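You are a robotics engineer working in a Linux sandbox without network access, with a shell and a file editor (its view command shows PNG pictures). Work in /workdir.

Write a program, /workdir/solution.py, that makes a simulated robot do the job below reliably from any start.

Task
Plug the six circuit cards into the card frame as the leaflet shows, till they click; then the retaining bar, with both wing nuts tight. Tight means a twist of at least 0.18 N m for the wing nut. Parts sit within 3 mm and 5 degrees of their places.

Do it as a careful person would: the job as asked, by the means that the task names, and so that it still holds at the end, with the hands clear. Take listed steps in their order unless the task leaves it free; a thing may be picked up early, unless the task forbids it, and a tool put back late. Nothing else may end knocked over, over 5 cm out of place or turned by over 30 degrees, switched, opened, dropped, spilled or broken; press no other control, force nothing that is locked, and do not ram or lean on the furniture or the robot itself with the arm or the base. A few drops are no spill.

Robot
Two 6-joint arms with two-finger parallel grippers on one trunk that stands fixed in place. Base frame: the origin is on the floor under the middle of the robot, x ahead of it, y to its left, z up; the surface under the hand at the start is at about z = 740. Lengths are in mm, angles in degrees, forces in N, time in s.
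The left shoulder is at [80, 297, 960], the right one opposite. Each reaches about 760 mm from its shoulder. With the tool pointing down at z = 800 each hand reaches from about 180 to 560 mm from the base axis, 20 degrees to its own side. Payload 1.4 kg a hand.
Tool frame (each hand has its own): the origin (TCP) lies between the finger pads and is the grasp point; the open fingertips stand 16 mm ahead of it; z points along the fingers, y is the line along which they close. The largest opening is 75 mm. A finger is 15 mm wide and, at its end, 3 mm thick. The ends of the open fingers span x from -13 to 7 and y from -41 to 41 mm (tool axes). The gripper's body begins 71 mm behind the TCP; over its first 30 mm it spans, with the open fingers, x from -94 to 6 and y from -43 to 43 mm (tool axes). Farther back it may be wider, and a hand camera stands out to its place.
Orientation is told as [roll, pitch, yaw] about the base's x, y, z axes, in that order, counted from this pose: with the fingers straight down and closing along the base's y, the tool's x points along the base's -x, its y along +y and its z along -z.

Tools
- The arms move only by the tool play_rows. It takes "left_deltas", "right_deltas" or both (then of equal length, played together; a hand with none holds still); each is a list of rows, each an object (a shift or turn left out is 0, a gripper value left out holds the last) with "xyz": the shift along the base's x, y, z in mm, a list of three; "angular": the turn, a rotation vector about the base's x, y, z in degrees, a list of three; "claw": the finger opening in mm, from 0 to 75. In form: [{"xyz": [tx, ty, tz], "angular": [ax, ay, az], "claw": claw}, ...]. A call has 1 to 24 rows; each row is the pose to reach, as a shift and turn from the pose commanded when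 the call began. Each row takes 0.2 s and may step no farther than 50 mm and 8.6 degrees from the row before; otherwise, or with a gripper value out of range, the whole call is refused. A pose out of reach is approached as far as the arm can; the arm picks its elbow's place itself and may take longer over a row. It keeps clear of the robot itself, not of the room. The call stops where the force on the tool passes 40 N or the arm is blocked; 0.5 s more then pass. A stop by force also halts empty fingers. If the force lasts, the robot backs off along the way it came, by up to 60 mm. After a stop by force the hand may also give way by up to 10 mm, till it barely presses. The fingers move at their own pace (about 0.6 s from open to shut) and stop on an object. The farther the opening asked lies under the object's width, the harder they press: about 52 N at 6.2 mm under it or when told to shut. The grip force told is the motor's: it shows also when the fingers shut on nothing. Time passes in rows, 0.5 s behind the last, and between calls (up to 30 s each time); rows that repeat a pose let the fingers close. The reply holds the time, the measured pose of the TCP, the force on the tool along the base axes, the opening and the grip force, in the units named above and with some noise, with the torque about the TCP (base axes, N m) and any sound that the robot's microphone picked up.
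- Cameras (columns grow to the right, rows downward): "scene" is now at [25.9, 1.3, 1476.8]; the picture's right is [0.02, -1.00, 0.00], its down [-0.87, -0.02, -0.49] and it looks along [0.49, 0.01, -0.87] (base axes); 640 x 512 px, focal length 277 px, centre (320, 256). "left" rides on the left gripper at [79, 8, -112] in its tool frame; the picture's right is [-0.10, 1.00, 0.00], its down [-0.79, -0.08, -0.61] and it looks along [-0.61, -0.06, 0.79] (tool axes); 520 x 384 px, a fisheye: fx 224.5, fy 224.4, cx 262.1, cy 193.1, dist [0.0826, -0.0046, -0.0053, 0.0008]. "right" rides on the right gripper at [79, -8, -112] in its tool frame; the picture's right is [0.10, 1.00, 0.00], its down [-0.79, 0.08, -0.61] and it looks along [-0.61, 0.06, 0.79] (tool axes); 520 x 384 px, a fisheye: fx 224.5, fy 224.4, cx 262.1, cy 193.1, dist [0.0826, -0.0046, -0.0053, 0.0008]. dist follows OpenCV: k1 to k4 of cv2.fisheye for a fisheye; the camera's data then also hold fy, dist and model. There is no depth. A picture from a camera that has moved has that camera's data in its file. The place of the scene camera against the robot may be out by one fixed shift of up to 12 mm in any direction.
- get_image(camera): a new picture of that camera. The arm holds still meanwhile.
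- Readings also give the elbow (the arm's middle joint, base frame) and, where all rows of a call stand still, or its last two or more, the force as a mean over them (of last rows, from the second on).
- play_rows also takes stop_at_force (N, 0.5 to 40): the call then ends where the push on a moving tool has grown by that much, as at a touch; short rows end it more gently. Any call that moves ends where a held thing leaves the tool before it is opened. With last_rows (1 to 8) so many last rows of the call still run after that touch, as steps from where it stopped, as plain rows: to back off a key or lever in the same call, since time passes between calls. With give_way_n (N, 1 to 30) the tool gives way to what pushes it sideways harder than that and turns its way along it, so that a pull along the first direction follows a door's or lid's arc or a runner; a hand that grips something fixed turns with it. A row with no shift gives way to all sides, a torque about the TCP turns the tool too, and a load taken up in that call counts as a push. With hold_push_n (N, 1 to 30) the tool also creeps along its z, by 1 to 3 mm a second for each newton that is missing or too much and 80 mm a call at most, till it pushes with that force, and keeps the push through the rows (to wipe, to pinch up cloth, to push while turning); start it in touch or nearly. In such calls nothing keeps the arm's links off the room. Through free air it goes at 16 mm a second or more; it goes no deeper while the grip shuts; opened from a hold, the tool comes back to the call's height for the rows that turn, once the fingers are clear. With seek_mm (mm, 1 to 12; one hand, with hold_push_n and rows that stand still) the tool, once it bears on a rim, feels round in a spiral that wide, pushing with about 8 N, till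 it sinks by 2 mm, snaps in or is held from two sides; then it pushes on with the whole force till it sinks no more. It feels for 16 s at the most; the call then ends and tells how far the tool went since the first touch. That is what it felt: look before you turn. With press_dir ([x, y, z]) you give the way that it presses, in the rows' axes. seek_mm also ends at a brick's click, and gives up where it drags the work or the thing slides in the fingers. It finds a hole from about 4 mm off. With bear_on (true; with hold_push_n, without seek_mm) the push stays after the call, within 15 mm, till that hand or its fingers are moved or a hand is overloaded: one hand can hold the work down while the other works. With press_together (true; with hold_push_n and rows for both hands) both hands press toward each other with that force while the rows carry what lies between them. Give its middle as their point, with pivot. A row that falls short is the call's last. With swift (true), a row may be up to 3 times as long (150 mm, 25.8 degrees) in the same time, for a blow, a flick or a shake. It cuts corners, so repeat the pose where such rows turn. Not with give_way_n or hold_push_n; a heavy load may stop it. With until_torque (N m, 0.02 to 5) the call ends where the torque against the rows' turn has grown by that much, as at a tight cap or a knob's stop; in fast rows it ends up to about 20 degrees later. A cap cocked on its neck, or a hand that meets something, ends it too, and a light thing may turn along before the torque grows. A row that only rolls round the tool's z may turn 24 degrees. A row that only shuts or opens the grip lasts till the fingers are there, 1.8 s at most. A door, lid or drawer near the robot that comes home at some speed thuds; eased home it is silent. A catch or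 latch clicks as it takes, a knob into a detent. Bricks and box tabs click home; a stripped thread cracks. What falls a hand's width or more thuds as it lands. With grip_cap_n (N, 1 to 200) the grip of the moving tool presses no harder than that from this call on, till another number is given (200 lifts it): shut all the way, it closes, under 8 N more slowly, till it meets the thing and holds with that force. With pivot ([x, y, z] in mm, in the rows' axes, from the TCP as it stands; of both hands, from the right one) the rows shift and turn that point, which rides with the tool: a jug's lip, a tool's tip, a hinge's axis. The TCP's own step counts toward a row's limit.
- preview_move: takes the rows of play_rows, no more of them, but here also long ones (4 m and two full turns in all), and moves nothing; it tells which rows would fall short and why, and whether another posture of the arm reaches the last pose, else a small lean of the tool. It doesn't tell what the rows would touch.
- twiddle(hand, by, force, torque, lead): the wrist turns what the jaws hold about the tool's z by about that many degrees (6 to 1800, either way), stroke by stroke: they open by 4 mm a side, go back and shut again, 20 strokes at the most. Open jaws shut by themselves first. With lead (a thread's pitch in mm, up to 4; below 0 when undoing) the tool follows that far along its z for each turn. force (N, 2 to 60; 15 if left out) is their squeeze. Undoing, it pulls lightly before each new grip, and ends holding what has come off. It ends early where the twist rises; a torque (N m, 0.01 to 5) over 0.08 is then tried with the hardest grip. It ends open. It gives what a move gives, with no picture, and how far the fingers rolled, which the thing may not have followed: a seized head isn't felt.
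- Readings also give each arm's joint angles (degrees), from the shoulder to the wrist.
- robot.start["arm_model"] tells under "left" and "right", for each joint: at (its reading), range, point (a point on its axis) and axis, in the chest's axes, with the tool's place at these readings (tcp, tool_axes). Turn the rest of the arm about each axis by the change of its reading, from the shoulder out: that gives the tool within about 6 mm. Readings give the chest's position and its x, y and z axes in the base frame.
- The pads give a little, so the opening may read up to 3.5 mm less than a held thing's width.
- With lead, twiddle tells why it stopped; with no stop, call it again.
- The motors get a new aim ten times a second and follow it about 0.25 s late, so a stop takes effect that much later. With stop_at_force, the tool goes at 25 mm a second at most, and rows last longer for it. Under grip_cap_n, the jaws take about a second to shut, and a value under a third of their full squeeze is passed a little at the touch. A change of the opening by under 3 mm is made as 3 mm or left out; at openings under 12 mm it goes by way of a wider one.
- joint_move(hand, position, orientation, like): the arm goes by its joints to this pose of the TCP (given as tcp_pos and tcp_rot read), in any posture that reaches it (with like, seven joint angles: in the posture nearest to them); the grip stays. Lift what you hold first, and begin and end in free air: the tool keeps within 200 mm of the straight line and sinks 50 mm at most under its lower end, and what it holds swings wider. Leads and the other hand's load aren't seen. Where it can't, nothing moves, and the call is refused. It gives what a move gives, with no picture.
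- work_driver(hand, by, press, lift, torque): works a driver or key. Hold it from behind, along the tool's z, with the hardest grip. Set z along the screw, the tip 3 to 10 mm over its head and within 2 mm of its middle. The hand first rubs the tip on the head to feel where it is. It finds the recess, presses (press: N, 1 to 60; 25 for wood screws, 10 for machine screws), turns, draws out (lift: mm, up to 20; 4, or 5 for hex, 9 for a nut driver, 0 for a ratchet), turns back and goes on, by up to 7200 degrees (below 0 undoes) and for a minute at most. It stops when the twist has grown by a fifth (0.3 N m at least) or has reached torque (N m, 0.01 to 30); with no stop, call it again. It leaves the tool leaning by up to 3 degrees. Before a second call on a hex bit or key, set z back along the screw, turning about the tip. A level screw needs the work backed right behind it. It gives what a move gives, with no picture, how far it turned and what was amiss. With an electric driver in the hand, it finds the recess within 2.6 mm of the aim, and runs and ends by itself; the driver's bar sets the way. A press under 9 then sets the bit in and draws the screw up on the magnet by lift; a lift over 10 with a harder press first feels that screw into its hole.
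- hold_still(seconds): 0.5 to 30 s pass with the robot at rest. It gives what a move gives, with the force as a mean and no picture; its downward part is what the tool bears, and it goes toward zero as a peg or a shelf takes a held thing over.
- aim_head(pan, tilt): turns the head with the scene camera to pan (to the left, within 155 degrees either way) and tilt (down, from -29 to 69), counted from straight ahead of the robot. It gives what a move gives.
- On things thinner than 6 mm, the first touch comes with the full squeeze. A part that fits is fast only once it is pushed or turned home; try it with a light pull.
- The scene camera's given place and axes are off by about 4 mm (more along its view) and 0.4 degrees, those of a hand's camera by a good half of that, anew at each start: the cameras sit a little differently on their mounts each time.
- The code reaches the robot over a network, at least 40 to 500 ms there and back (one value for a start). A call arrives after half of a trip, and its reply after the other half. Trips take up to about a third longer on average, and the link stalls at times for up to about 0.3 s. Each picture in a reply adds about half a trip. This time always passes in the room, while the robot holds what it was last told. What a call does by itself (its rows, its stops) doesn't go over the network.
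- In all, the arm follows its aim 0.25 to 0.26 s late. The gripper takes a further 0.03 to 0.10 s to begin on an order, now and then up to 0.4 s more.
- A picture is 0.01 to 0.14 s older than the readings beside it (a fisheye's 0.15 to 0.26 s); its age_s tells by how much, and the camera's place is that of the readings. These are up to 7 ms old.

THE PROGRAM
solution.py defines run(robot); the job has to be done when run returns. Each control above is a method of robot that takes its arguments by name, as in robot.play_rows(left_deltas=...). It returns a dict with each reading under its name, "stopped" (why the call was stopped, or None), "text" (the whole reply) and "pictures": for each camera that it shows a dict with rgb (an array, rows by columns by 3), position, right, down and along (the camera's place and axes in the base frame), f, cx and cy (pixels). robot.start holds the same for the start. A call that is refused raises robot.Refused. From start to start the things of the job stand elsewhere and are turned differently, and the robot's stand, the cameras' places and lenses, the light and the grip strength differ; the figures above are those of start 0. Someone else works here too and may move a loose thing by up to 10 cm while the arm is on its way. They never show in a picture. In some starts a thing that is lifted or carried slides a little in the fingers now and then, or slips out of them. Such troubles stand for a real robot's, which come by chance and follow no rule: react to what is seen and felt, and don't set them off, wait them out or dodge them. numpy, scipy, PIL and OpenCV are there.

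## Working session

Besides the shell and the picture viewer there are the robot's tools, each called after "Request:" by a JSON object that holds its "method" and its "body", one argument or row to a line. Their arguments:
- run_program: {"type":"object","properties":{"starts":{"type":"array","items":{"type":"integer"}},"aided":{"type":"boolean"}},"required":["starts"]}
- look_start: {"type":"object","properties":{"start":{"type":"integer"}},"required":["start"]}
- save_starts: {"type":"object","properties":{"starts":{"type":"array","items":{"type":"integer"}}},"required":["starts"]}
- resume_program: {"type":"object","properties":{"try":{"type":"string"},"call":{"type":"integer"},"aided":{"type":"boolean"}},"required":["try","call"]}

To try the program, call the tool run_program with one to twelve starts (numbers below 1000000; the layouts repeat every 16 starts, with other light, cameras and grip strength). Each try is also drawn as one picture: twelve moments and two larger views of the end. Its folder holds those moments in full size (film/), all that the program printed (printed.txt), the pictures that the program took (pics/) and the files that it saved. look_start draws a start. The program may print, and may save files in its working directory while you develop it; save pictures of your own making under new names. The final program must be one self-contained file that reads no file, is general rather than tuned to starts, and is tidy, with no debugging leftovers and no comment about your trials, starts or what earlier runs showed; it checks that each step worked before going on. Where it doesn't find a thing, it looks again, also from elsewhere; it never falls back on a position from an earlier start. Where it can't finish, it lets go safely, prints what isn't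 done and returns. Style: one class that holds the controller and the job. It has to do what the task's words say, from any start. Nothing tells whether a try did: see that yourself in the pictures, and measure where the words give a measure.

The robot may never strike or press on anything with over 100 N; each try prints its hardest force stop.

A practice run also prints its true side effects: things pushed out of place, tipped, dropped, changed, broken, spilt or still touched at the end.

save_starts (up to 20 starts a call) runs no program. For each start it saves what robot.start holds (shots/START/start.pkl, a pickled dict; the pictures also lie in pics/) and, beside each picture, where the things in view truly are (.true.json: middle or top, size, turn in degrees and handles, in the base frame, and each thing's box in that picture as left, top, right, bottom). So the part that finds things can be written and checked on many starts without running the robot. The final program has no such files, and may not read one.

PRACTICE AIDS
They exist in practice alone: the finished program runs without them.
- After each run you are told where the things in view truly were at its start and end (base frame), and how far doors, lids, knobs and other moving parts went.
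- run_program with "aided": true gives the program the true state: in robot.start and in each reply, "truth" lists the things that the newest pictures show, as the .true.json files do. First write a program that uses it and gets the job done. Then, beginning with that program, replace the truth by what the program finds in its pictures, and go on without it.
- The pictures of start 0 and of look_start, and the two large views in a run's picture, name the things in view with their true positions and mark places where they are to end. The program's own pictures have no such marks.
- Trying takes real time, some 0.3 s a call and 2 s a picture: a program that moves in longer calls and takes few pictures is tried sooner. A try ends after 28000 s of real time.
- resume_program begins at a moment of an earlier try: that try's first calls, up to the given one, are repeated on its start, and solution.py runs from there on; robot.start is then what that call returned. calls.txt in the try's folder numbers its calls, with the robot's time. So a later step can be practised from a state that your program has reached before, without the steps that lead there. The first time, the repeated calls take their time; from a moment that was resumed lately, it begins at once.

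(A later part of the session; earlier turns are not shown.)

```bash
cd /workdir && cat src/30_models.py src/35_room.py src/50_core.py
```

```text
# ------------------------------------------------------------------ the things

def finger_solids(hand, opening):
    """Both fingers in the tool's frame."""
    solids = []
    for side in (-1, 1):
        short = (side == 1) == (hand == 'left')
        sections = [(15.1, 5.9, -4.5, 0.0, 2.8), (-14.1, 7.6, -29.3, 0.4, 6.7),
                    (-50.9, 7.4, -52.5, 1.6, 22.3) if short else (-56.8, 7.9, -62.0, 0.8, 24.2),
                    (-68.0, 7.9, -70.0, 1.6, 23.5)]
        rings = [[(x, side * (opening / 2 + y), z)
                  for x, y in ((near, inner), (near, outer), (far, outer), (far, inner))]
                 for z, near, far, inner, outer in sections]
        solids += [loft(a, b, 'finger') for a, b in zip(rings, rings[1:])]
    return solids


def hide(view, solids, seen, margin=3):
    """Mark what the solids cover in the picture as not to be used."""
    covered = np.zeros(view.free.shape, np.uint8)
    for solid in solids:
        steps = np.linspace(0, 1, 6)[:, None]
        points = np.vstack([a + (b - a) * steps for a, b, *_ in solid.edges])
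        outline = cv2.convexHull(np.round(project(view, carry(seen, points))).astype(np.int32))
        cv2.fillConvexPoly(covered, outline, 1)
    view.free[cv2.dilate(covered, np.ones((2 * margin + 1,) * 2, np.uint8)) > 0] = 0


def gripper_body(opening):
    reach = max(opening / 2 + 27, 47)
    return [box((-90, 12), (-reach, reach), (-80, -66), 'finger'),
            box((-90, 8), (-47, 47), (-105, -75), 'finger'),
            box((-80, -5), (-36, 36), (-190, -100), 'finger')]


def frame_solids():
    """The card frame: x runs from slot 1 to slot 6, the red panel faces -y."""
    def level(xs, ys, z):
        return [(xs[i], ys[j], z) for i, j in ((0, 0), (1, 0), (1, 1), (0, 1))]

    solids = [blind(box((-150, 150), (-85, 85), (-1, 0), 'mat')),
              box((-127.2, 127.2), (-60.6, 60.5), (4, 27.6), 'plate'),
              box((-126.5, 126.5), (-61.4, -60.6), (4.5, 27), 'panel'),
              box((-107.8, 107.8), (-55.9, 55.9), (27.6, 30.7), 'board')]
    for x in SLOTS:
        solids += [box((x - 5, x + 5), (-34, 34), (30.7, 38.7), 'socket'),
                   box((x - 1.44, x + 1.44), (-34.2, 16.6), (38.6, 38.72), 'hole')]
        for s in (-1, 1):
            ys = (34 * s, 43 * s)
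            solids += [box((x - 4.87, x + 4.87), ys, (30.7, 69.9), 'guide'),
                       loft(level((x - 4.6, x + 4.6), (39.5 * s, 43 * s), 69.9),
                            level((x - 4.6, x + 4.6), (42.8 * s, 43 * s), 73.2), 'guide')]
            solids += [loft(level((x + 1.2 * t, x + 4.87 * t), ys, 69.9),
                            level((x + 4 * t, x + 4.87 * t), ys, GUIDE_TOP), 'guide') for t in (-1, 1)]
    for x in STUDS:
        solids += [loft(ring(x, 0, 27.6, 6, 6), ring(x, 0, POST_TOP, 6, 6), 'steel'),
                   rod(x, 0, (POST_TOP, STUD_TOP - 2), 2.4, 'steel'),
                   rod(x, 0, (STUD_TOP - 2, STUD_TOP), 2.4, 'steel', 1.4)]
    return solids


def card_solids(colour):
    """A card: its parts face +x, its contact tab lies toward -y."""
    return [box((-0.8, 0.8), (-38, 38), (CARD_TAB, CARD_SHOULDER), 'card'),
            box((-0.8, 0.8), (-31.7, 15.9), (0, CARD_TAB), 'card'),
            box((-5.8, 5.9), (-25.8, 25.8), (CARD_SHOULDER, CARD_TOP), colour)]


CARD_SLOUCH = pose((-0.2, 0, 0), rot_y(2.0))   # how a card leans in its holder


def studded(colours):
    """The share of a card's face that its blue parts take up; a middling one if little shows."""
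    if len(colours) < 60:
        return 0.05
    blueness = np.log((np.array(colours)[:, 2] + 8) / (np.array(colours)[:, 0] + 8))
    return np.mean(blueness > np.percentile(blueness, 25) + 0.6)


def board_solids(mat_ends):
    return [blind(box((-110, mat_ends), (-170, 185), (-1, 0), 'mat')),
            box((-85, 85), (-155, 155), (0, BOARD_TOP), 'wood')]


def card_board_solids():
    return board_solids(110) + [
        box((x + 1.5 * s, x + 9 * s), (y - 33, y + 33), (BOARD_TOP, 25.7), 'strip')
        for x, y in HOLDERS for s in (-1, 1)]


def clamp_board_solids():
    return (board_solids(-10) + [blind(box((50, 130), (-170, 185), (-1, 0), 'table'))]
            + [box((-65, -5.2), (y - 4.8, y + 4.8), (BOARD_TOP, 22), 'strip') for y in (-90, 90)]
            + [rod(40, y, (BOARD_TOP, 18.3), 1.8, 'strip') for y in (-80, 20)])


def bar_solids():
    half = [(128, 7), (126, 9), (-126, 9), (-128, 7)]
    return ([prism(half + [(x, -y) for x, y in half[::-1]], 0, BAR_THICKNESS, 'steel')]
            + [rod(x, 0, (BAR_THICKNESS - 0.1, BAR_THICKNESS + 0.02), 2.95, 'hole') for x in STUDS])


def nut_solids():
    """A wing nut: z runs along its thread, x along its wings."""
    wing = ((6, 1.6), (15.9, 6.9), (15.5, 17.4), (11.9, 19), (8.7, 18.2), (5.4, 9.6))
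    return ([rod(0, 0, (0, 9.3), 6.4, 'steel'), rod(0, 0, (-0.02, 9.32), 2.85, 'hole')]
            + [loft(*([(s * x, y, z) for x, z in wing] for y in (-2, 2)), 'steel') for s in (-1, 1)])


def resting(solids, rotation):
    """The pose in which a turned thing rests on the level plane z = 0, centred over the origin."""
    corners = np.vstack([solid.corners for solid in solids])
    middle = rotation @ (corners.min(0) + corners.max(0)) / 2
    return pose((-middle[0], -middle[1], -(corners @ rotation[2]).min()), rotation)


def nut_rests():
    """The ways in which a nut may lie or stand on the table or a board, or lean on its edge."""
    solids = nut_solids()
    ways = [(tilt, 0, height) for tilt in (90, 115, 0) for height in (0, BOARD_TOP)]
    return [raised(resting(solids, rot_z(yaw) @ rot_x(tilt) @ rot_z(roll)), height)
            for tilt, roll, height in ways + [(74, -22, 0), (74, 22, 0), (66, 0, 0)]
            for yaw in range(0, 360 if tilt else 180, 15)]


def tilt_of(a):
    return np.degrees(np.arccos(np.clip(a[2, 2], -1, 1)))


def squared(held, axis):
    """A part's pose in the tool's frame once the jaws have centred it and lined up one of its axes."""
    across = held[:3, axis] * np.sign(held[1, axis])
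    held = turned(held, np.degrees(np.cross(across, (0, 1, 0))), (0, 0, 10))
    return shifted(held, (0, -held[1, 3], 0))


def lean_for(grip, tilt):
    """The lean of the tool at which a nut held by `grip` comes nearest to a tilt: (miss, lean)."""
    held = squared(inv(grip), 0)
    return min((abs(tilt_of(aim((0, 0, 0), 0, lean) @ held) - tilt), lean) for lean in range(-35, 46, 5))


def pinch(point, yaw, lean, depth):
    """A grip on a point, in its thing's frame, with the fingertips reaching `depth` below it."""
    along = FINGERTIP - (depth - 5.2 * abs(np.sin(np.radians(lean)))) / np.cos(np.radians(lean))
    return aim(point, yaw, lean) @ pose((-0.3, 0, -along))


# ------------------------------------------------------------------ room to move

def block(where, xs, ys, zs):
    """An obstacle: the way into its own frame, and its half sizes."""
    low, high = np.sort([xs, ys, zs]).T
    return inv(where @ pose((low + high) / 2)), (high - low) / 2


def blocks_of(solids, where):
    return [block(where, *np.c_[s.corners.min(0) - (1, 1, 0), s.corners.max(0) + (1, 1, 0)])
            for s in solids if s.edges and s.colour != 'hole']


def skin(solids, spacing):
    """Points along the edges of solids."""
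    return np.vstack([np.linspace(a, b, int(norm(b - a) / spacing) + 2)[:-1]
                      for solid in solids for a, b, *_ in solid.edges])


@lru_cache(maxsize=32)
def gripper_skin(hand, opening):
    reach = max(opening / 2 + 24, 43)
    body = [box((-94, 6), (-reach, reach), (-101, -71), 'finger'),
            box((-80, -8), (-20, 20), (-230, -71), 'finger'),
            box((-62, -26), (-36, 36), (-230, -71), 'finger'),
            box((-70, -18), (-30, 30), (-72, -71), 'finger'),
            box((-10, 75), (-12, 12), (-150, -125), 'finger')]
    camera = placed([box((-16, 16), (-17, 17), (-28, 3), 'finger')],
                    pose((79, 8 * SIDE[hand], -112), rot_y(-37.7)))
    return np.vstack([skin(finger_solids(hand, opening), 5) + (0, 0, 0.9), skin(body + camera, 12)])


def distance(points, where, blocks):
    """The least distance to any obstacle from points that are carried to a pose."""
    into = np.array([b[0] for b in blocks]) @ where
    halves = np.array([b[1] for b in blocks])
    near = norm(np.maximum(np.abs(into[:, :3, 3]) - halves, 0), axis=1) < norm(points, axis=1).max() + 30
    if not near.any():
        return 30.0
    beyond = np.abs(into[near, :3, :3] @ points.T + into[near, :3, 3:]) - halves[near, :, None]
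    deepest = beyond.max(1).min()
    return deepest if deepest < 0 else np.sqrt((np.maximum(beyond, 0) ** 2).sum(1).min())


WRIST_SKIN = skin([box((-35, 98), (-34, 34), (-34, top), 'finger') for top in (34, 100)]
                  + [box((-35, 98), (-12, 12), (-36, 12), 'finger')], 14)


def clearance(hand, points, tool, blocks):
    """The least distance to any obstacle from the wrist and from points that ride with the tool."""
    base, *bends = arm_joints(hand, tool)[:4]
    wrist = pose(carry(tool, WRIST), rot_z(-SIDE[hand] * base) @ rot_y(sum(bends) - 180))
    return min(distance(points, tool, blocks), distance(WRIST_SKIN, wrist, blocks) - 4)



def awkwardness(hand, tool, rise, opening, blocks):
    """A cost for working at a pose and above it, by the room in the joints and round the gripper's body."""
    room = min(room_left(hand, tool), room_left(hand, raised(tool, rise)))
    if room > 0:
        points = gripper_skin(hand, opening)
        room = min(room, clearance(hand, points[points[:, 2] < -20], tool, blocks) - 2)
    return max(14 - room, 0) / 2 if room > 0 else IMPOSSIBLE
class CardFrameJob:
    """The controller of both arms, what it knows of the bench, and the job itself."""

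    def __init__(self, robot):
        self.robot = robot
        self.random = np.random.default_rng(0)
        self.state, self.doubt = np.zeros(57), np.eye(57) * 1e4
        self.arms = {hand: Bag(lead=np.zeros(6), trim=np.zeros(6), adrift=False) for hand in SIDE}
        self.note(robot.start)
        spread = np.r_[[1.5] * 6, 0.4 * JOINT_SAG + 0.01, JOINT_PLAY, [0.4] * 3, [0.25] * 3]
        for hand, arm in self.arms.items():
            self.state[STATE[hand][6:12]] = JOINT_SAG
            self.doubt[STATE[hand], STATE[hand]] = spread ** 2
            arm.command, arm.looked_at = arm.read, arm.joints
            arm.mount = self.camera_mount(hand, view_of(robot.start['pictures'][hand]))
            arm.goal = self.tool(hand)
        self.bodies = {'frame': frame_solids(), 'card board': card_board_solids(),
                       'clamp board': clamp_board_solids()}
        self.parts = {colour: Bag(solids=card_solids('unknown'), on='card board', plain=False,
                                  pose=flat(x, y, BOARD_TOP), spacing=2.0, least_quality=0.55,
                                  at_rest=[0.7, 1.5, 0.2, 0.2, 1, 0.5], axis=1, width=51.6,
                                  leeway=(1.5, 1.2))
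                      for colour, (x, y) in zip(LEAFLET, HOLDERS)}
        self.parts['bar'] = Bag(solids=bar_solids(), on='clamp board', plain=False,
                                pose=flat(-35, 0, 22, 90), spacing=1.5, least_quality=0.45,
                                at_rest=[2, 2, 0.2, 0.2, 0.1, 1], axis=1, width=18.0,
                                leeway=(1.8, 1.2))
        self.walls, self.busy, self.setbacks = [], None, 0
        self.limit = 3600

    # -------------------------------------------------------------- readings

    def call(self, name, **arguments):
        reply = getattr(self.robot, name)(**arguments)
        self.note(reply)
        return reply

    def note(self, reply):
        for hand, arm in self.arms.items():
            if hand + '_tcp_pos' in reply:
                turn = Rotation.from_euler('xyz', reply[hand + '_tcp_rot'], degrees=True)
                arm.read = pose(reply[hand + '_tcp_pos'], turn.as_matrix() @ DOWN)
                arm.joints = arm_joints(hand, arm.read)
                arm.opening, arm.torque = reply[hand + '_gripper_width'], reply[hand + '_torque']

    def camera_mount(self, hand, view):
        """Where a hand's camera truly sits, told by the fingers in its picture."""
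        arm = self.arms[hand]
        backdrop = blind(box((-400, 300), (-400, 400), (150, 151), 'mat'))
        fingers = model_of([backdrop] + finger_solids(hand, arm.opening), 1.5)
        view.free[245:] = 0
        given = inv(arm.read) @ view.pose
        found = fit_edges([(view, inv(given))], fingers, np.eye(4), [2.3] * 3 + [0.25] * 3)
        return inv(found.pose) @ given

    def play_kept(self, hand, joints):
        """How much of the play seen at the last look still holds at these joint angles."""
        return np.exp(-((joints - self.arms[hand].looked_at) / 12) ** 2)

    def bias(self, hand, joints):
        """True joint angles less those that the motors read."""
        offset, sag, play, _ = self.state[STATE[hand]].reshape(4, 6)
        return (offset + sag * weight_torques(hand, joints) + play * self.play_kept(hand, joints)
                - JOINT_BACKLASH * self.arms[hand].lead)

    def tool(self, hand):
        """The best guess at where the tool truly is."""
        joints = self.arms[hand].joints
        return arm_pose(hand, joints + self.bias(hand, joints))

    def mount(self, hand):
        return nudge(self.state[STATE[hand][18:]]) @ self.arms[hand].mount

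    def where(self, name):
        """The pose of a hand, a large thing or a part, in the base frame."""
        if name in SIDE:
            return self.tool(name)
        if name in LANDMARKS:
            x, y, yaw = self.state[STATE[name]]
            return flat(x, y, TABLE, yaw)
        if name == 'table':
            return pose((0, 0, TABLE))
        return self.where(self.parts[name].on) @ self.parts[name].pose

    def attach(self, name, support, where=None):
        """From now on the part rides with `support`."""
        where = self.where(name) if where is None else where
        self.parts[name].on, self.parts[name].pose = support, inv(self.where(support)) @ where

    def riders(self, support):
        return {name: part for name, part in self.parts.items() if part.on == support}

    def load_of(self, support, but=None):
        """The solids of the parts that ride with `support`, in its frame."""
        return [solid for name, part in self.riders(support).items() if name != but
                for solid in placed(part.solids, part.pose)]

    # -------------------------------------------------------------- seeing

    def unsettle(self, name, mm, degrees):
        """Allow that a large thing has moved by about this much."""
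        self.doubt[STATE[name], STATE[name]] += np.square([mm, mm, degrees])

    def relocate(self, name, where):
        index = STATE[name]
        self.state[index] = *where[:2, 3], yaw_of(where)
        self.doubt[index, :] = self.doubt[:, index] = 0
        self.unsettle(name, 8, 3)

    def model(self, name):
        """A large thing with what it bears; shiny loose parts serve as occluders only."""
        solids = list(self.bodies[name])
        for part in self.riders(name).values():
            solids += [s if part.plain else blind(s) for s in placed(part.solids, part.pose)]
        return model_of(solids)

    def look(self, hand):
        """Take a picture with a hand's camera and learn from the large things in it."""
        arm = self.arms[hand]
        view = view_of(self.call('get_image', camera=hand)['pictures'][hand])
        view.hand, view.sighted = hand, set()
        self.screen(view)

        play, kept = STATE[hand][12:18], self.play_kept(hand, arm.joints)
        self.state[play] *= kept
        self.doubt[play, :] *= kept[:, None]
        self.doubt[:, play] *= kept
        self.doubt[play, play] += JOINT_PLAY ** 2 * (1.5 - kept ** 2)
        arm.looked_at = arm.joints
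        for name in sorted(LANDMARKS, key=lambda n: norm(self.where(n)[:2, 3] - arm.read[:2, 3])):
            self.unsettle(name, 0.2, 0.05)
            self.sight(view, name)
        return view

    def screen(self, view):
        """Mask the gripper's body; `view.beyond` also masks the fingers and what they hold."""
        hand = view.hand
        opening, seen = self.arms[hand].opening, inv(self.mount(hand))
        hide(view, gripper_body(opening), seen)
        view.beyond = Bag(**{**vars(view), 'free': view.free.copy()})
        hide(view.beyond, finger_solids(hand, opening), seen, 2)
        hide(view.beyond, self.load_of(hand), seen, 4)

    def camera(self, view):
        return self.tool(view.hand) @ self.mount(view.hand)

    def expected(self, view, name):
        """How a large thing should appear, and how that changes with the filter's state."""
        hand, joints = view.hand, self.arms[view.hand].joints
        where, tool = self.where(name), self.tool(hand)

        def into_thing(origin, axes):
            to_thing = where[:3, :3].T
            lever = np.radians(np.cross(axes.T, where[:3, 3] - origin)).T
            return np.block([[to_thing @ axes, to_thing @ lever], [np.zeros((3, 3)), to_thing @ axes]])

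        by_joint = -into_thing(tool[:3, 3], np.eye(3)) @ arm_jacobian(hand, joints)
        jacobian = np.zeros((6, len(self.state)))
        jacobian[:, STATE[hand]] = np.hstack([by_joint, by_joint * weight_torques(hand, joints),
                                              by_joint, -into_thing(tool[:3, 3], tool[:3, :3])])
        jacobian[:, STATE[name]] = into_thing(where[:3, 3], np.eye(3))[:, [0, 1, 5]]
        return inv(self.camera(view)) @ where, jacobian

    def sight(self, view, name):
        """Fit a large thing near where it is expected and correct the filter by it."""
        seen, jacobian = self.expected(view, name)
        if norm(seen[:3, 3]) > 520:
            return False
        model = self.model(name)
        spread = jacobian @ self.doubt @ jacobian.T
        loose = 4 * spread + np.diag([1.0] * 3 + [0.1] * 3)
        if np.trace(spread[:3, :3]) > 40:
            seen_at = self.scan(view, name, model, 30, (-4, -2, 0, 2, 4))
            found = fit_edges([(view.beyond, np.eye(4))], model, seen_at, loose, prior=seen)
        else:
            found = fit_edges([(view.beyond, np.eye(4))], model, seen, loose, (8, 4, 3))
        miss = step_of(inv(seen) @ found.pose)
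        noise = 5 * found.spread + np.diag([0.01] * 3 + [0.001] * 3)
        self.trace('sight', name, found, miss, miss @ np.linalg.solve(spread + noise, miss))
        if found.count < 120 or found.quality < 0.55:
            return False
        if miss @ np.linalg.solve(spread + noise, miss) > 40:
            self.unsettle(name, 4, 1.5)
            spread = jacobian @ self.doubt @ jacobian.T
            if miss @ np.linalg.solve(spread + noise, miss) > 90:
                return False
        gain = self.doubt @ jacobian.T @ np.linalg.inv(spread + noise)
        self.state += gain @ miss
        self.doubt -= gain @ jacobian @ self.doubt
        self.doubt = (self.doubt + self.doubt.T) / 2
        view.sighted.add(name)
        return True

    def scan(self, view, name, model, reach, turns):
        """The best match for a large thing within `reach` of its place, in the camera's frame."""
        camera = self.camera(view)
        best = match(view.beyond, camera, model, self.where(name), 25, 160, reach, turns, 3.0)[0]
        return inv(camera) @ best[1]

    def whim(self):
        """A random extra cost after setbacks, so that another way gets its turn."""
        return self.random.uniform(0, 1.5 * self.setbacks)

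    def trace(self, *things):
        pass

    def refit(self, view, name, spread, spans=(8, 4, 3), nudges=()):
        """Fit a part in a picture, from its believed pose and from nudged ones.

        The pose found is in the frame of what bears the part.
        """
        part, where = self.parts[name], self.where(name)
        around = placed(finger_solids(view.hand, self.arms[view.hand].opening + 1),
                        inv(where) @ self.tool(view.hand))
        for other in (*LANDMARKS, view.hand):
            if norm(self.where(other)[:2, 3] - where[:2, 3]) < 260:
                around += placed(self.bodies.get(other, []) + self.load_of(other, but=name),
                                 inv(where) @ self.where(other))
        around = [blind(solid) for solid in around]
        views = [(view, inv(self.camera(view)) @ self.where(part.on))]
        found = max((fit_edges(views, model_of(part.solids + placed(around, inv(step)), part.spacing),
                               part.pose @ step, spread, spans, part.pose)
                     for step in (np.eye(4), *nudges)), key=lambda fit: fit.quality)
        self.trace('refit', name, found, step_of(inv(part.pose) @ found.pose))
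        return found
```

```bash
cd /workdir && cat src/55_move.py src/60_survey.py src/65_hold.py
```

```text
    # -------------------------------------------------------------- moving

    def play(self, hand, aims, **options):
        """Send joint aims as rows; returns the last reply."""
        arm = self.arms[hand]
        poses = [arm.command]
        for joints in aims:
            start, goal = poses[-1], arm_pose(hand, np.clip(joints, JOINT_LOW - 1, JOINT_HIGH + 1))
            count = int(max(np.divide(gap(start, goal), (48, 8.2)))) + 1
            poses += [between(start, goal, (k + 1) / count) for k in range(count)]
        heard = ''
        for first in range(1, len(poses), 24):
            batch, origin = poses[first:first + 24], arm.command
            rows = [{'xyz': (p[:3, 3] - origin[:3, 3]).tolist(),
                     'angular': vec_of(p[:3, :3] @ origin[:3, :3].T).tolist()} for p in batch]
            reply = self.call('play_rows', **{hand + '_deltas': rows}, **options)
            heard += reply['text']
            arm.command = batch[-1]
            if reply['stopped'] or 'short by' in reply['text']:
                self.trace('cut')
                arm.command, arm.goal, arm.adrift = arm.read, self.tool(hand), True
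                break
        for name, part in self.riders(hand).items():
            if arm.opening < part.width - 4.5:
                raise LookupError(f'the {name} has slipped')
        return Bag(stopped=reply['stopped'], clicked='snap' in heard or 'click' in heard, text=heard)

    def follow(self, hand, path, forces=None, **options):
        """Take the tool through true joint angles, leading each joint by its friction."""
        arm = self.arms[hand]
        last, aims = arm_joints(hand, arm.goal), []
        for k, joints in enumerate(path):
            arm.lead = np.clip(arm.lead + (joints - last) / 0.25, -1, 1)
            arm.target = joints - self.bias(hand, joints - self.state[STATE[hand][:6]])
            extra = 0 if forces is None else yielding(hand, joints, forces[k])
            aims.append(arm.target + JOINT_FRICTION * arm.lead - JOINT_DROOP + arm.trim + extra)
            last = joints
        arm.goal = arm_pose(hand, last)
        return self.play(hand, aims + aims[-1:], **options)

    def line(self, hand, start, goal, step):
        """Joint angles along a straight line, slowing toward its end."""
        count = int(1.3 * max(np.divide(gap(start, goal), (step, min(step, 6))))) + 2
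        shares = np.sin(np.pi / 2 * np.arange(1, count + 1) / count)
        return [arm_joints(hand, between(start, goal, share)) for share in shares]

    def glide(self, hand, goal, step=6.0, **options):
        return self.follow(hand, self.line(hand, self.arms[hand].goal, goal, step), **options)

    def press(self, hand, force, start=(0, 0, 0), rows=4):
        """Stay in place and let the push go from `start` to `force`."""
        joints = arm_joints(hand, self.arms[hand].goal)
        return self.follow(hand, [joints] * rows, np.linspace(start, force, rows + 1)[1:])

    def retrim(self, hand):
        """After a move through free air: allow next time for what the joints fell short."""
        arm = self.arms[hand]
        if not arm.adrift:
            arm.trim = np.clip(arm.trim + 0.35 * (arm.target - arm.joints), -3, 3)

    def grip(self, hand, opening, **options):
        self.call('play_rows', **{hand + '_deltas': [{'claw': float(opening)}]}, **options)
        return self.arms[hand].opening

    def obstacles(self, but=()):
        frame = self.where('frame')
        blocks = [block(pose(), (-500, 1500), (-1500, 1500), (0, TABLE)),
                  block(frame, (-128, 128), (-62, 61), (0, 31)),
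                  block(frame, (-95, 95), (-34, 34), (0, SOCKET_TOP))] + self.walls
        blocks += [block(frame, (-95, 95), (34 * s, 43 * s), (0, GUIDE_TOP)) for s in (-1, 1)]
        for x in STUDS:
            blocks += [block(frame, (x - 6, x + 6), (-6, 6), (0, POST_TOP)),
                       block(frame, (x - 3, x + 3), (-3, 3), (0, STUD_TOP))]
        for name in LANDMARKS[1:]:
            blocks += blocks_of(self.bodies[name], self.where(name))
        for name, part in self.parts.items():
            if part.on not in SIDE and name not in but:
                blocks += blocks_of(part.solids, self.where(name))
        return blocks

    def outline(self, hand):
        """Points on the gripper and on what it holds."""
        load = self.load_of(hand)
        points = gripper_skin(hand, self.arms[hand].opening)
        return np.vstack([points, skin(load, 6)]) if load else points

    def route(self, hand, start, goal):
        """Joint angles from one pose to another that keep as clear of everything as may be."""
        points, blocks = self.outline(hand), self.obstacles()
        ends = [(end, clearance(hand, points, end, blocks) - 1) for end in (start, goal)]

        def stopover(end, rise, drift):
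            for share in np.linspace(1, 0, 11):
                trial = shifted(end, (*drift, share * rise))
                if room_left(hand, trial) > 2:
                    return arm_joints(hand, trial)
            return arm_joints(hand, end)

        def rate(stops, enough):
            path, worst = [], 0.0
            for joints, far in zip(stops, stops[1:]):
                while norm(far - joints) > 1e-6 and worst > enough:
                    here = arm_pose(hand, joints)
                    room = clearance(hand, points, here, blocks)
                    wanted = min([22] + [free + 0.3 * gap(here, end)[0] for end, free in ends])
                    worst = min(worst, room - wanted)
                    speed = gap(here, arm_pose(hand, joints + 0.01 * unit(far - joints)))
                    step = np.clip(0.8 * room, 7, 36)
                    stride = 0.01 / max(np.divide(speed, (step, min(0.4 * step, 7.5))))
                    joints = joints + min(stride, 9, norm(far - joints)) * unit(far - joints)
                    path.append(joints)
            return worst, path

        first, last = arm_joints(hand, start), arm_joints(hand, goal)
        best = rate([first, last], -np.inf)
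        for attempt in range(150):
            if best[0] > -0.5 - attempt / 12:
                break
            drifts = self.random.normal(0, np.clip(attempt - 3, 0, 40), (2, 2))
            rises = [30 * (attempt + 1)] * 2 if attempt < 4 else self.random.uniform(15, 170, 2)
            stops = [stopover(*choice) for choice in zip((start, goal), rises, drifts)]
            if attempt > 4 and attempt % 2:
                stops.insert(1, np.mean(stops, 0) - (0, *self.random.uniform(0, 25, 2), 0, 0, 0))
            best = max(best, rate([first, *stops, last], best[0]), key=lambda way: way[0])
        self.trace('route', best[0], attempt, len(best[1]))
        if best[0] < -17:
            raise RuntimeError(f'the {hand} arm finds no clear way')
        return best[1]

    def travel(self, hand, goal):
        """Go round all obstacles to a pose in free air."""
        arm = self.arms[hand]
        if room_left(hand, goal) < -1:
            raise RuntimeError('a place that the job needs is out of reach')
        if self.busy != hand:
            self.park()
        self.busy = hand
        for _ in range(3):
            if arm.adrift:
                self.anchor(hand)
            arm.goal = self.tool(hand)
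            path = [arm_joints(hand, arm.goal)] + self.route(hand, arm.goal, goal)
            ease = [path[-1] + share * (path[max(len(path) - 2, 0)] - path[-1]) for share in (0.4, 0.1, 0)]
            self.follow(hand, path[1:-1] + ease)
            if not arm.adrift:
                return self.retrim(hand)
        raise RuntimeError(f'the {hand} arm is held up on its way')

    def anchor(self, hand):
        """After a stop the robot's aim is unknown: give it a known one."""
        arm = self.arms[hand]
        here = raised(arm.read, 3)
        angles = Rotation.from_matrix(here[:3, :3] @ DOWN).as_euler('xyz', degrees=True)
        try:
            self.call('joint_move', hand=hand, position=here[:3, 3].tolist(),
                      orientation=angles.tolist(), like=np.insert(arm.joints, 2, 0).tolist())
            arm.command = here
        except self.robot.Refused:
            pass
        arm.adrift, arm.trim = False, np.zeros(6)

    def park(self):
        if self.busy:
            self.travel(self.busy, parking(self.busy))
        self.busy = None

    def run_in(self, hand, goal, work, height):
        """A pose above the goal from which every joint has some way to go."""
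        joints, pivot = arm_joints(hand, goal), carry(goal, work)
        axes = rot_z(bearing_of(hand, pivot))
        starts = [raised(turned(goal, axes @ turn, pivot), height)
                  for turn in product((-3, 3), (-4, -2, 0, 2, 4), (-3, 3))]
        return max(starts, key=lambda start: min(
            room_left(hand, start), (np.abs(arm_joints(hand, start) - joints) / JOINT_FRICTION).min()))

    def home_in(self, hand, wanted, look, work, within, height=12.0, tries=3):
        """Repeat one and the same approach till the camera shows the tool where it is wanted.

        `work` holds the points (tool frame) that matter, `within` the level and the upright
        miss that they may have. Returns whether they got there.
        """
        def there():
            miss = carry(self.tool(hand), work) - carry(wanted(), work)
            self.trace('miss', miss, self.arms[hand].target - self.arms[hand].joints)
            return norm(miss[:, :2], axis=1).max() < within[0] and np.abs(miss[:, 2]).max() < within[1]

        offset = inv(wanted()) @ self.run_in(hand, wanted(), np.mean(work, 0), height + 6)
        for _, repeat in product(range(tries), range(4)):
            goal = wanted()
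            above = raised(goal, 0.6 * height)
            self.follow(hand, self.line(hand, self.arms[hand].goal, goal @ offset, 14)
                        + self.line(hand, goal @ offset, above, 6)[:-1] + self.line(hand, above, goal, 3))
            if self.arms[hand].adrift or gap(self.tool(hand), goal)[0] > 11:
                self.glide(hand, raised(self.tool(hand), 25))
                raise RuntimeError(f'something is in the way of the {hand} hand')
            self.retrim(hand)
            if repeat == 3 or there():
                look()
                if there():
                    return True
        return False

    # -------------------------------------------------------------- finding things

    def overview(self, names=LANDMARKS):
        """Find large things with the head camera, the arms being out of its way."""
        sides = {'frame': 0, 'card board': 230, 'clamp board': -250}
        scores = dict.fromkeys(names, 0.0)
        for pan, tilt in ((0, 60), (20, 55), (-20, 55), (0, 69)):
            self.call('aim_head', pan=pan, tilt=tilt)
            view = view_of(self.call('get_image', camera='scene')['pictures']['scene'])
            for name in [name for name in names if scores[name] < 0.42]:
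                model = self.model(name)
                height = 30 if name == 'frame' else BOARD_TOP
                rough = match(view, view.pose, model, flat(430, sides[name], TABLE), height,
                              190, 230, range(0, 360, 12), 5)[0][1]
                score, where = max((match(view, view.pose, model, rough @ flat(0, 0, 0, flip), height,
                                          190, 25, range(-9, 10, 3), 3.5)[0] for flip in (0, 180)),
                                   key=lambda result: result[0])
                self.trace('overview', name, score, where[:2, 3], yaw_of(where))
                if score > scores[name]:
                    self.relocate(name, where)
                    scores[name] = score
            if min(scores.values()) > 0.42:
                return
        if min(scores.values()) < 0.25:
            raise RuntimeError(f'the {min(scores, key=scores.get)} is not to be seen')

    def vantage(self, hand, spot, yaw, height, least_lean=0):
        """A reachable pose at about this height from which the camera has a spot in view."""
        points, blocks = self.outline(hand), self.obstacles()
        heading = rot_z(yaw)[:, 0]
        inward = -rot_z(bearing_of(hand, spot))[:, 0]
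        for back, ahead, lean in sorted(product(range(0, 300, 20), range(0, 130, 20), range(least_lean, 31, 10)),
                                        key=lambda choice: np.dot(choice, (1, 1.1, 3))):
            place = np.array([spot[0] + ahead, spot[1], height]) + back * inward + (30 - 2.0 * lean) * heading
            view = aim(place, yaw, lean)
            if room_left(hand, view) > 6 and clearance(hand, points, view, blocks) > 18:
                return view
        raise RuntimeError('no place to look from')

    def survey(self):
        """Find the frame and the boards, then look closely with the hands."""
        for hand, arm in self.arms.items():
            self.follow(hand, np.linspace(arm_joints(hand, arm.goal), arm_joints(hand, parking(hand)), 14)[1:])
        self.overview()
        boards = np.array([self.where(name)[:3, 3] for name in LANDMARKS[1:]])
        self.front, self.back, self.side = boards[:, 0].min() - 140, boards[:, 0].mean() + 235, boards[1, 1] - 200
        self.walls = [block(pose(), (self.back, 1200), (-900, 900), (0, TABLE + 270)),
                      block(pose(), (0, 900), (-1000, self.side), (0, TABLE + 110)),
                      block(pose(), (-150, 70), (-110, 110), (0, 1500)),
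                      block(pose(), (-150, 155), (-425, 425), (0, 855))]
        self.walls += [block(pose(), (-10, 110), (245 * s, 355 * s), (0, 1000)) for s in (-1, 1)]

    def inspect(self, hand, name, turn=0.0, height=930.0, spot=(0, 0, 0), lean=0):
        """Look at a large thing from above; if it isn't there, find it again."""
        for attempt in range(4):
            place = carry(self.where(name), spot)
            yaw = bearing_of(hand, place) + turn + 25 * (attempt // 2)
            self.travel(hand, self.vantage(hand, place, yaw, height, lean))
            view = self.look(hand)
            if name in view.sighted or self.regain(view, name):
                return view
            self.park()
            self.overview([name])
        raise RuntimeError(f'the {name} cannot be made out')

    def regain(self, view, name):
        """Search a picture widely for a large thing that has been moved."""
        model = self.model(name)
        seen = self.scan(view, name, model, 125, range(-42, 43, 6))
        found = fit_edges([(view.beyond, np.eye(4))], model, seen, [10] * 3 + [4] * 3, (12, 6, 3))
        self.trace('regain', name, found)
        if found.quality < 0.6 or found.count < 200:
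            return False
        self.relocate(name, self.camera(view) @ found.pose)
        return self.sight(view, name)

    def face_frame(self):
        """Tell the frame's ends apart: the sockets' dark slits run out toward the red panel."""
        lead = 0.0
        for turn in (0, 50, -50):
            view = self.inspect('left', 'frame', turn)
            model, seen = self.model('frame'), inv(self.camera(view)) @ self.where('frame')
            for x in SLOTS:
                front, rear = (colours_at(view.beyond, model, seen, [(x, s * y, SOCKET_TOP) for y in range(20, 33)])
                               for s in (-1, 1))
                if min(len(front), len(rear)) > 4:
                    lead += np.log((rear[:, 1].mean() + 5) / (front[:, 1].mean() + 5))
            self.trace('facing', lead)
            if abs(lead) > 1.2:
                break
        if lead < 0:
            self.state[STATE['frame'][2]] += 180
            self.unsettle('frame', 1, 0.2)

    def sort_cards(self):
        """Tell which card stands in which holder, and which way it faces."""
        shades, faces = [[] for _ in HOLDERS], [{-1: [], 1: []} for _ in HOLDERS]
        for side in (1, -1):
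            board = self.where('card board')
            turn = wrap(yaw_of(board) + 90 * (1 + side) - bearing_of('left', board[:3, 3]))
            view = self.inspect('left', 'card board', np.clip(turn, -80, 80), 925, (20 * side, -30, 0), 20)
            model = self.model('card board')
            seen = inv(self.camera(view)) @ self.where('card board')
            wood = np.median(colours_at(view.beyond, model, seen, list(product(
                range(-70, 71, 10), (-140, -35, -25, 90, 130), [BOARD_TOP]))), 0)
            view.beyond.image = view.image * (COLOURS['wood'][:3] / wood).astype(np.float32)
            for k, (x, y) in enumerate(HOLDERS):
                shades[k] += list(colours_at(view.beyond, model, seen, list(product(
                    [x + 6 * side], y + np.arange(-20, 21, 2), [BOARD_TOP + 72]))))
                faces[k][side] += list(colours_at(view.beyond, model, seen, list(product(
                    [x + 3 * side], y + np.arange(-30, 31, 1.5), BOARD_TOP + np.arange(30, 46, 1.5)))))
        looks = opponent(np.array([np.median(shade or [COLOURS['unknown'][:3]], 0) for shade in shades]))
        known = opponent(np.array([COLOURS[colour][:3] for colour in LEAFLET]) * (0.66, 0.54, 0.43))
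        costs = norm((known[:, None] - looks) * (0.7, 1, 1), axis=2)
        for colour, k in zip(LEAFLET, linear_sum_assignment(costs)[1]):
            ahead, behind = (studded(faces[k][side]) for side in (1, -1))
            self.trace('card', colour, k, costs[:, k], ahead, behind, len(faces[k][1]), len(faces[k][-1]), np.median(shades[k], 0))
            card = self.parts[colour]
            card.solids, card.plain = card_solids(colour), True
            card.pose = flat(*HOLDERS[k], BOARD_TOP, 0 if ahead > behind else 180) @ CARD_SLOUCH

    # -------------------------------------------------------------- taking hold

    def locate(self, view, name):
        """Follow a resting part in a picture."""
        part = self.parts[name]
        found = self.refit(view, name, part.at_rest)
        if found.quality < part.least_quality:
            raise LookupError(f'the {name} is not where it was')
        part.pose = found.pose

    def track(self, view, name, sure=True):
        """Follow a held part, which may slide or swing in the fingers."""
        part = self.parts[name]
        pads = inv(part.pose) @ pose((0, 0, 10))
        swings = [turned(np.eye(4), swing * pads[:3, 1], pads[:3, 3]) for swing in (-6, -3, 3, 6)]
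        tight = [0.5, 0.3, 0.3, 0.3, 0.4, 0.3] if sure else [1.5, 1, 1, 0.7, 1.5, 0.7]
        found = self.refit(view, name, spread_about(pads, tight), (3, 3), [] if sure else swings[1:3])
        if found.quality < part.least_quality + 0.17:
            moved = self.refit(view, name, spread_about(pads, [3, 1, 3, 1, 5, 1]), (5, 3), swings)
            found = moved if moved.quality > found.quality + 0.06 else found
        if found.quality > part.least_quality - 0.08:
            part.pose = found.pose

    def take(self, hand, name, grip, opening, rise):
        """Grip a resting part, with the tool at `grip` in its frame, and lift it."""
        part, arm = self.parts[name], self.arms[hand]

        def wanted():
            return self.where(name) @ grip

        def look():
            self.locate(self.look(hand), name)

        self.grip(hand, opening)
        self.travel(hand, raised(wanted(), 25))
        look()
        self.home_in(hand, wanted, look, [(0, 0, 10)], part.leeway)
        self.trace('at', step_of(inv(wanted()) @ self.tool(hand)))
        width = self.grip(hand, 0)
        self.trace('width', width)
        if abs(width - part.width) > 4:
            self.grip(hand, opening)
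            self.glide(hand, raised(arm.goal, 25))
            raise LookupError(f'the {name} is not between the fingers')
        support = part.on
        self.attach(name, hand)
        part.pose = before = squared(part.pose, part.axis)
        self.glide(hand, raised(arm.goal, rise), 6)
        if support in LANDMARKS:
            self.unsettle(support, 1.5, 0.5)
        self.track(self.look(hand), name, sure=False)
        self.trace('in hand', step_of(self.parts[name].pose @ inv(before)))

    def steer(self, name, place, points, within, height, mark='frame'):
        """Bring a held part to `place()`, judged by some of its points; says whether it got there."""
        part = self.parts[name]
        hand = part.on

        def wanted():
            return place() @ inv(part.pose)

        def look():
            view = self.look(hand)
            self.track(view, name)
            if mark and mark not in view.sighted and not self.regain(view, mark):
                self.inspect(hand, mark, height=980)
                self.travel(hand, raised(wanted(), height + 5))

        self.travel(hand, raised(wanted(), height + 5))
        look()
        return self.home_in(hand, wanted, look, carry(part.pose, points), within, height)

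    def lower(self, name, place, step=3.0):
        """Move a held part straight to a place; returns how far above it the part stays."""
        hand = self.parts[name].on
        self.glide(hand, place @ inv(self.parts[name].pose), step)
        self.trace('lowered', step_of(inv(place) @ self.where(name)), self.reply.get(hand + '_contact_force'))
        return self.where(name)[2, 3] - place[2, 3]

    def thread(self, name, place, holes):
        """Bring a held part's holes down over the studs' tips; says whether they went."""
        hand = self.parts[name].on

        def through():
            return carry(self.where(name), holes)[:, 2].max() < TABLE + STUD_TOP - 3.3

        for attempt in range(8):
            aside = self.random.normal(0, 0.25 * max(attempt - 1, 0), 3) * (1, 1, 0)
            self.steer(name, lambda: shifted(place(STUD_TOP + 2.5), aside), holes, (1.0, 2), 10)
            self.lower(name, shifted(place(STUD_TOP - 8.5), aside), 2)
            if through():
                self.track(self.look(hand), name)
                self.trace('holes', carry(inv(place(STUD_TOP)) @ self.where(name), holes))
                if through():
                    return True
            self.glide(hand, raised(self.arms[hand].goal, 20))
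        return False

    def let_go(self, name, support, opening, where=None, rise=25.0):
        hand = self.parts[name].on
        self.attach(name, support, where)
        self.grip(hand, opening)
        self.glide(hand, raised(self.arms[hand].goal, rise), 8)
```

```bash
cd /workdir && cat src/70_cards.py src/72_bar.py src/74_nuts.py
```

```text
    # -------------------------------------------------------------- the cards

    def slot(self, colour, height=CARD_HOME):
        return self.where('frame') @ pose((SLOTS[LEAFLET.index(colour)], 0, height))

    def card_move(self, colour):
        """The best hand and grip for a card, and the holder where it must be gripped anew, if any."""
        ways = list(product(SIDE, (0, 180), range(-10, 46, 5)))
        grips = [pinch((0, 0, 71.5), yaw, lean, 5.5) for _, yaw, lean in ways]
        blocks, board = self.obstacles(but=[colour]), self.where('card board')

        def costs(where, rise):
            return np.array([awkwardness(hand, where @ grip, rise, CARD_OPENING, blocks) + abs(lean) / 20
                             + (hand == 'right') + self.whim() for (hand, _, lean), grip in zip(ways, grips)])

        take = costs(self.where(colour), 30)
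        put = costs(self.slot(colour), 62) + [2 * (room_left(hand, self.slot(colour, 125) @ grip) < 2)
                                              for (hand, _, _), grip in zip(ways, grips)]
        options = [(take + put, None)]
        others = [part.pose[:2, 3] for name, part in self.riders('card board').items() if name != colour]
        for place, yaw in product(HOLDERS, (0, 180)):
            if all(norm(other - place) > 20 for other in others):
                there = costs(board @ flat(*place, BOARD_TOP, yaw), 34)
                options.append((take + there + (there + put).min() + 9, flat(*place, BOARD_TOP, yaw)))
        totals, holder = min(options, key=lambda option: option[0].min())
        self.trace('grip', colour, totals.min(), ways[totals.argmin()], None if holder is None else (holder[:2, 3], yaw_of(holder)))
        if totals.min() > IMPOSSIBLE:
            raise RuntimeError(f'the {colour} card is out of reach')
        return ways[totals.argmin()][0], grips[totals.argmin()], holder

    def shelve(self, colour, holder):
        """Stand the held card in a holder: touch down beside the slit and wipe across till it drops in."""
        hand, tab = self.parts[colour].on, [(0, -32, 0), (0, 16, 0)]

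        def place(aside, height):
            return self.where('card board') @ holder @ pose((aside, 0, height))

        for side in (1, -1):
            self.steer(colour, lambda: place(2 * side, 19), tab, (1.0, 1.5), 9, 'card board')
            if any(self.lower(colour, place(aside * side, 6), 1.5) < 6.5 for aside in (2, -1, -4, -7, -10, -13)):
                self.lower(colour, place(0, -2))
                self.unsettle('card board', 2, 0.5)
                self.track(self.look(hand), colour, sure=False)
                self.trace('shelved', step_of(inv(place(0, 0)) @ self.where(colour)))
                if (np.abs(carry(inv(place(0, 0)) @ self.where(colour), (0, 0, 8)) - (0, 0, 8)) < (3, 5, 4)).all():
                    return self.let_go(colour, 'card board', CARD_OPENING, place(0, 0) @ CARD_SLOUCH)
            self.glide(hand, raised(self.tool(hand), 25))

    def plug_card(self, colour):
        """One go at a card; says whether it is home."""
        card = self.parts[colour]
        if card.on not in SIDE:
            hand, grip, card.stopover = self.card_move(colour)
            self.take(hand, colour, grip, CARD_OPENING, 30)
        if card.stopover is not None:
            self.shelve(colour, card.stopover)
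            return False
        hand, corners = card.on, [(0, -38, CARD_TAB), (0, 38, CARD_TAB)]
        self.steer(colour, lambda: self.slot(colour, GUIDE_TOP - 3), corners, (1.3, 3), 10)
        if self.lower(colour, self.slot(colour, GUIDE_TOP - 21)) < 10 and self.lower(colour, self.slot(colour)) < 22:
            for force in (20, 27):
                clicked = self.press(hand, (0, 0, -force), rows=8).clicked
                self.trace('pushed', clicked, self.reply.get(hand + '_contact_force'))
                self.press(hand, (0, 0, 0), (0, 0, -force))
                self.track(self.look(hand), colour)
                miss = (inv(self.slot(colour)) @ self.where(colour))[:3, 3]
                self.trace('end', step_of(inv(self.slot(colour)) @ self.where(colour)))
                if miss[2] < (3.0 if clicked else 0.8):
                    self.let_go(colour, 'frame', CARD_OPENING, self.slot(colour))
                    return True
        self.lower(colour, self.slot(colour, GUIDE_TOP + 8))
        return False
    # -------------------------------------------------------------- the bar

    def bar_grip(self):
        """The hand, grip and way round that reach both the bar and the studs best."""
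        options, blocks = [], self.obstacles(but=['bar'])
        for hand, yaw, flip, lean in product(SIDE, (0, 180), (0, 180), range(0, 46, 5)):
            grip = pinch((36 if yaw else -36, 0, BAR_THICKNESS / 2), yaw, lean, 7)
            take, put = self.where('bar') @ grip, self.where('frame') @ flat(0, 0, POST_TOP, flip) @ grip
            cost = sum(awkwardness(hand, tool, 35, BAR_OPENING, blocks) for tool in (take, put))
            options.append((cost + lean / 10 + self.whim(), hand, grip, flip))
        cost, *best = min(options, key=lambda option: option[0])
        self.trace('grip bar', cost, best[0], tilt_of(best[1]), best[2])
        if cost > IMPOSSIBLE:
            raise RuntimeError('the bar is out of reach')
        return best

    def lay_bar(self, name):
        """One go at the bar; says whether it lies on both posts."""
        bar = self.parts[name]
        if bar.on not in SIDE:
            hand, grip, bar.flip = self.bar_grip()
            self.locate(self.inspect(hand, bar.on, spot=bar.pose[:3, 3]), name)
            self.take(hand, name, grip, BAR_OPENING, 30)
        hand, holes = bar.on, [(x, 0, 0) for x in STUDS]

        def place(height):
            return self.where('frame') @ flat(0, 0, height, bar.flip)

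        if self.thread(name, place, holes):
            for depth in (1, 7):
                self.lower(name, place(POST_TOP - depth), 2)
                self.track(self.look(hand), name)
                miss = carry(inv(place(POST_TOP)) @ self.where(name), holes) - holes
                self.trace('end', miss)
                if np.abs(miss).max() < 3.5:
                    self.let_go(name, 'frame', BAR_OPENING, place(POST_TOP))
                    return True
            self.lower(name, place(STUD_TOP + 10))
        return False


    # -------------------------------------------------------------- finding and standing the nuts

    def nut_places(self, view, middle, half):
        """Places round `middle` where a picture shows something like a lying or standing nut."""
        camera, bare = self.camera(view), Bag(**{**vars(view.beyond), 'free': view.beyond.free.copy()})
        for name in LANDMARKS:
            solids = [s for s in self.bodies[name] if s.edges and s.colour != 'wood'] + self.load_of(name)
            if name != 'clamp board':
                hide(bare, solids, inv(camera) @ self.where(name), 2)
        rests = [rest for rest in nut_rests() if round(tilt_of(rest)) in (0, 90) and rest[2, 3] < 9]
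        places = likely_places(bare, camera, model_of(nut_solids(), 1.3), rests,
                               np.r_[middle[:2], TABLE + 14], half)
        self.trace('places', [(round(s, 2), p[:2].round()) for s, p in places[:4]])
        return [(score, place) for score, place in places
                if score > 0.17 and self.front < place[0] < self.back and place[1] > self.side]

    def nearest_board(self, place):
        return min(LANDMARKS[1:], key=lambda board: norm(self.where(board)[:2, 3] - place[:2]))

    def study(self, name, place, hand=None):
        """Make out from two sides how a nut lies at a place; says whether one is there."""
        hand = hand or min(SIDE, key=lambda side: range_of(side, place) + 60 * SIDE[side])
        support = self.nearest_board(place)
        spot, views = carry(inv(self.where(support)), place) * (1, 1, 0), []
        self.grip(hand, NUT_OPENING)
        for turn in (-45, 45):
            place = carry(self.where(support), spot)
            self.travel(hand, self.vantage(hand, place, bearing_of(hand, place) + turn, 805))
            view = self.look(hand)
            views.append((view.beyond, inv(self.where(support)) @ self.camera(view)))
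            for _, seen in self.nut_places(view, carry(self.where(support), spot), 45)[:2 - len(views)]:
                spot = carry(inv(self.where(support)), seen) * (1, 1, 0)
        score, found = best_rest(views, model_of(nut_solids(), 1.3), nut_rests(), spot)
        self.trace('study', name, score, found, tilt_of(found.pose), found.pose[:3, 3])
        if score < 0.22 or found.quality < 0.42:
            return False
        level = inv(found.pose) @ pose(carry(found.pose, NUT_MIDDLE))
        self.parts[name] = Bag(solids=nut_solids(), on=support, pose=found.pose, plain=False, spacing=1.3,
                               least_quality=0.42, axis=0, width=31.8, leeway=(2.0, 2.4),
                               at_rest=spread_about(level, [2, 2, 0.3, 1, 1, 3]))
        return True

    def find_nuts(self, names):
        """Search the clamp board and round it for loose nuts."""
        places = []
        for y in (-125, 0, 115):
            view = self.inspect('right', 'clamp board', 0, 900, (0, y, 0))
            board = self.where('clamp board')
            places += [(score, carry(inv(board), place))
                       for score, place in self.nut_places(view, carry(board, (0, y, 0)), 200)]
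        tried, names = [], list(names)
        for _, spot in sorted(places, key=lambda place: -place[0]):
            if names and all(norm(spot - other) > 25 for other in tried):
                tried.append(spot)
                if self.study(names[0], carry(self.where('clamp board'), spot)):
                    names.pop(0)

    def tip_grips(self, hand, name, where, leans=range(-35, 46, 5)):
        """The ways to take a nut at `where` by its wing tips, as (cost, grip), best first."""
        points, blocks = gripper_skin(hand, NUT_OPENING), self.obstacles(but=[name])
        grips = []
        for side, lean in product((1, -1), leans):
            across = side * where[:3, 0]
            yaw, slant = np.degrees([np.arctan2(-across[0], across[1]), np.arcsin(across[2])])
            for share in (1, 0.5) if abs(slant) > 8 else (0,):
                turn = rot_z(yaw) @ rot_x(share * slant) @ rot_y(-lean) @ DOWN
                tool = pose(carry(where, NUT_WINGS), turn) @ pose((-0.7, 0, 4 - FINGERTIP))
                room = min(room_left(hand, tool), room_left(hand, raised(tool, 30)))
                lifts = [] if room < 3 else np.arange(-3, 5.1, 0.5)
                lift = next((z for z in lifts if clearance(hand, points, raised(tool, z), blocks) > 1.2), None)
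                if lift is not None:
                    cost = (0.5 * max(lift, 0) + abs(slant) * (1 - share) / 10 + max(12 - room, 0) / 3
                            + abs(lean) / 60 + self.whim())
                    grips.append((cost, inv(where) @ raised(tool, lift)))
        return sorted(grips, key=lambda grip: grip[0])

    def free_spots(self, name):
        """Places on the clamp board or the table with room for a nut."""
        blocks, board = self.obstacles(but=[name]), inv(self.where('clamp board'))
        halo = np.vstack([ring(0, 0, 4, radius, 12) for radius in (8, 16, 24)])
        spots = []
        for x, y in product(np.arange(self.front + 55, 600, 30), range(-450, 451, 30)):
            on_board = (np.abs(carry(board, (x, y, 0))[:2]) < (62, 132)).all()
            spot = np.array([x, y, TABLE + BOARD_TOP * on_board])
            if distance(halo, pose(spot), blocks) > 3.5:
                spots.append(spot)
        return spots

    def set_down_plan(self, name, hand, grip, tilt, fits):
        """A free place, as (cost, pose), where a nut held by `grip` can rest at about this tilt."""
        held = squared(inv(grip), 0)
        miss, lean = lean_for(grip, tilt)
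        if miss > 17:
            return None
        rest = resting(nut_solids(), (aim((0, 0, 0), 0, lean) @ held)[:3, :3])
        here, options = self.where(name)[:3, 3], []
        for spot, turn in product(self.free_spots(name), range(-90, 91, 15)):
            where = flat(*spot, bearing_of(hand, spot) + turn) @ rest
            room = room_left(hand, raised(where @ inv(held), 25))
            if room > 5:
                options.append((miss / 8 + max(18 - room, 0) / 6 + norm(spot - here) / 200
                                + (spot[2] < TABLE + 1) + self.whim(), where))
        points, blocks = gripper_skin(hand, NUT_OPENING), self.obstacles(but=[name])
        return next((option for option in sorted(options, key=lambda option: option[0])[:400]
                     if clearance(hand, points, option[1] @ inv(held), blocks) > 0.5
                     and fits(option[1])), None)

    def set_down(self, name, grip, target):
        """Put the held nut down at a place on a board or the table."""
        support = self.nearest_board(target[:3, 3])
        target = inv(self.where(support)) @ target
        tool = target @ inv(squared(inv(grip), 0))
        corners = np.vstack([solid.corners for solid in nut_solids()])

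        def place(height):
            where = tool @ self.parts[name].pose
            sunk = carry(target, corners)[:, 2].min() - carry(where, corners)[:, 2].min()
            return self.where(support) @ raised(where, sunk + height)

        self.steer(name, lambda: place(4), [(0, 0, 0)], (5, 1.5), 12, None)
        self.lower(name, place(-0.5), 2)
        self.let_go(name, support, NUT_OPENING)

    def next_move(self, name, reaches):
        """What to do with a nut that is bound for a stud.

        It goes there at once if a hand can hold it upright over the stud. Otherwise it is stood
        where a hand can take it so, stood anywhere, or laid ready for being stood up.
        """
        nut = self.parts[name]

        def onto_stud(hand, grip):
            miss, lean = lean_for(grip, 0)
            costs = reaches.get((hand, lean))
            if miss < 6 and costs is not None and costs.min() < 8:
                return costs.min(), aim((0, 0, 0), HEADINGS[costs.argmin()], lean)

        def fits(where):
            return any(onto_stud(hand, grip) for hand, lean in reaches
                       for _, grip in self.tip_grips(hand, name, where, [lean]))

        def ready(hand, where):
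            return any(lean_for(grip, 0)[0] < 17 for _, grip in self.tip_grips(hand, name, where, (-35, -30, 40, 45)))

        holds = [(0, nut.on, inv(nut.pose))] if nut.on in SIDE else sorted(
            ((cost, hand, grip) for hand in SIDE for cost, grip in self.tip_grips(hand, name, self.where(name))),
            key=lambda hold: hold[0])
        for stage in (onto_stud,
                      lambda hand, grip: self.set_down_plan(name, hand, grip, 0, fits),
                      lambda hand, grip: self.set_down_plan(name, hand, grip, 0, lambda where: True),
                      lambda hand, grip: self.set_down_plan(name, hand, grip, 90, lambda where: ready(hand, where))):
            moves = []
            for cost, hand, grip in holds:
                plan = (len(moves) < 3 or stage is onto_stud) and stage(hand, grip)
                if plan:
                    moves.append(Bag(cost=cost + plan[0], hand=hand, grip=grip, target=plan[1],
                                     onto_stud=stage is onto_stud))
            if moves:
                return min(moves, key=lambda move: move.cost)
        raise RuntimeError(f'the {name} lies out of reach')
```

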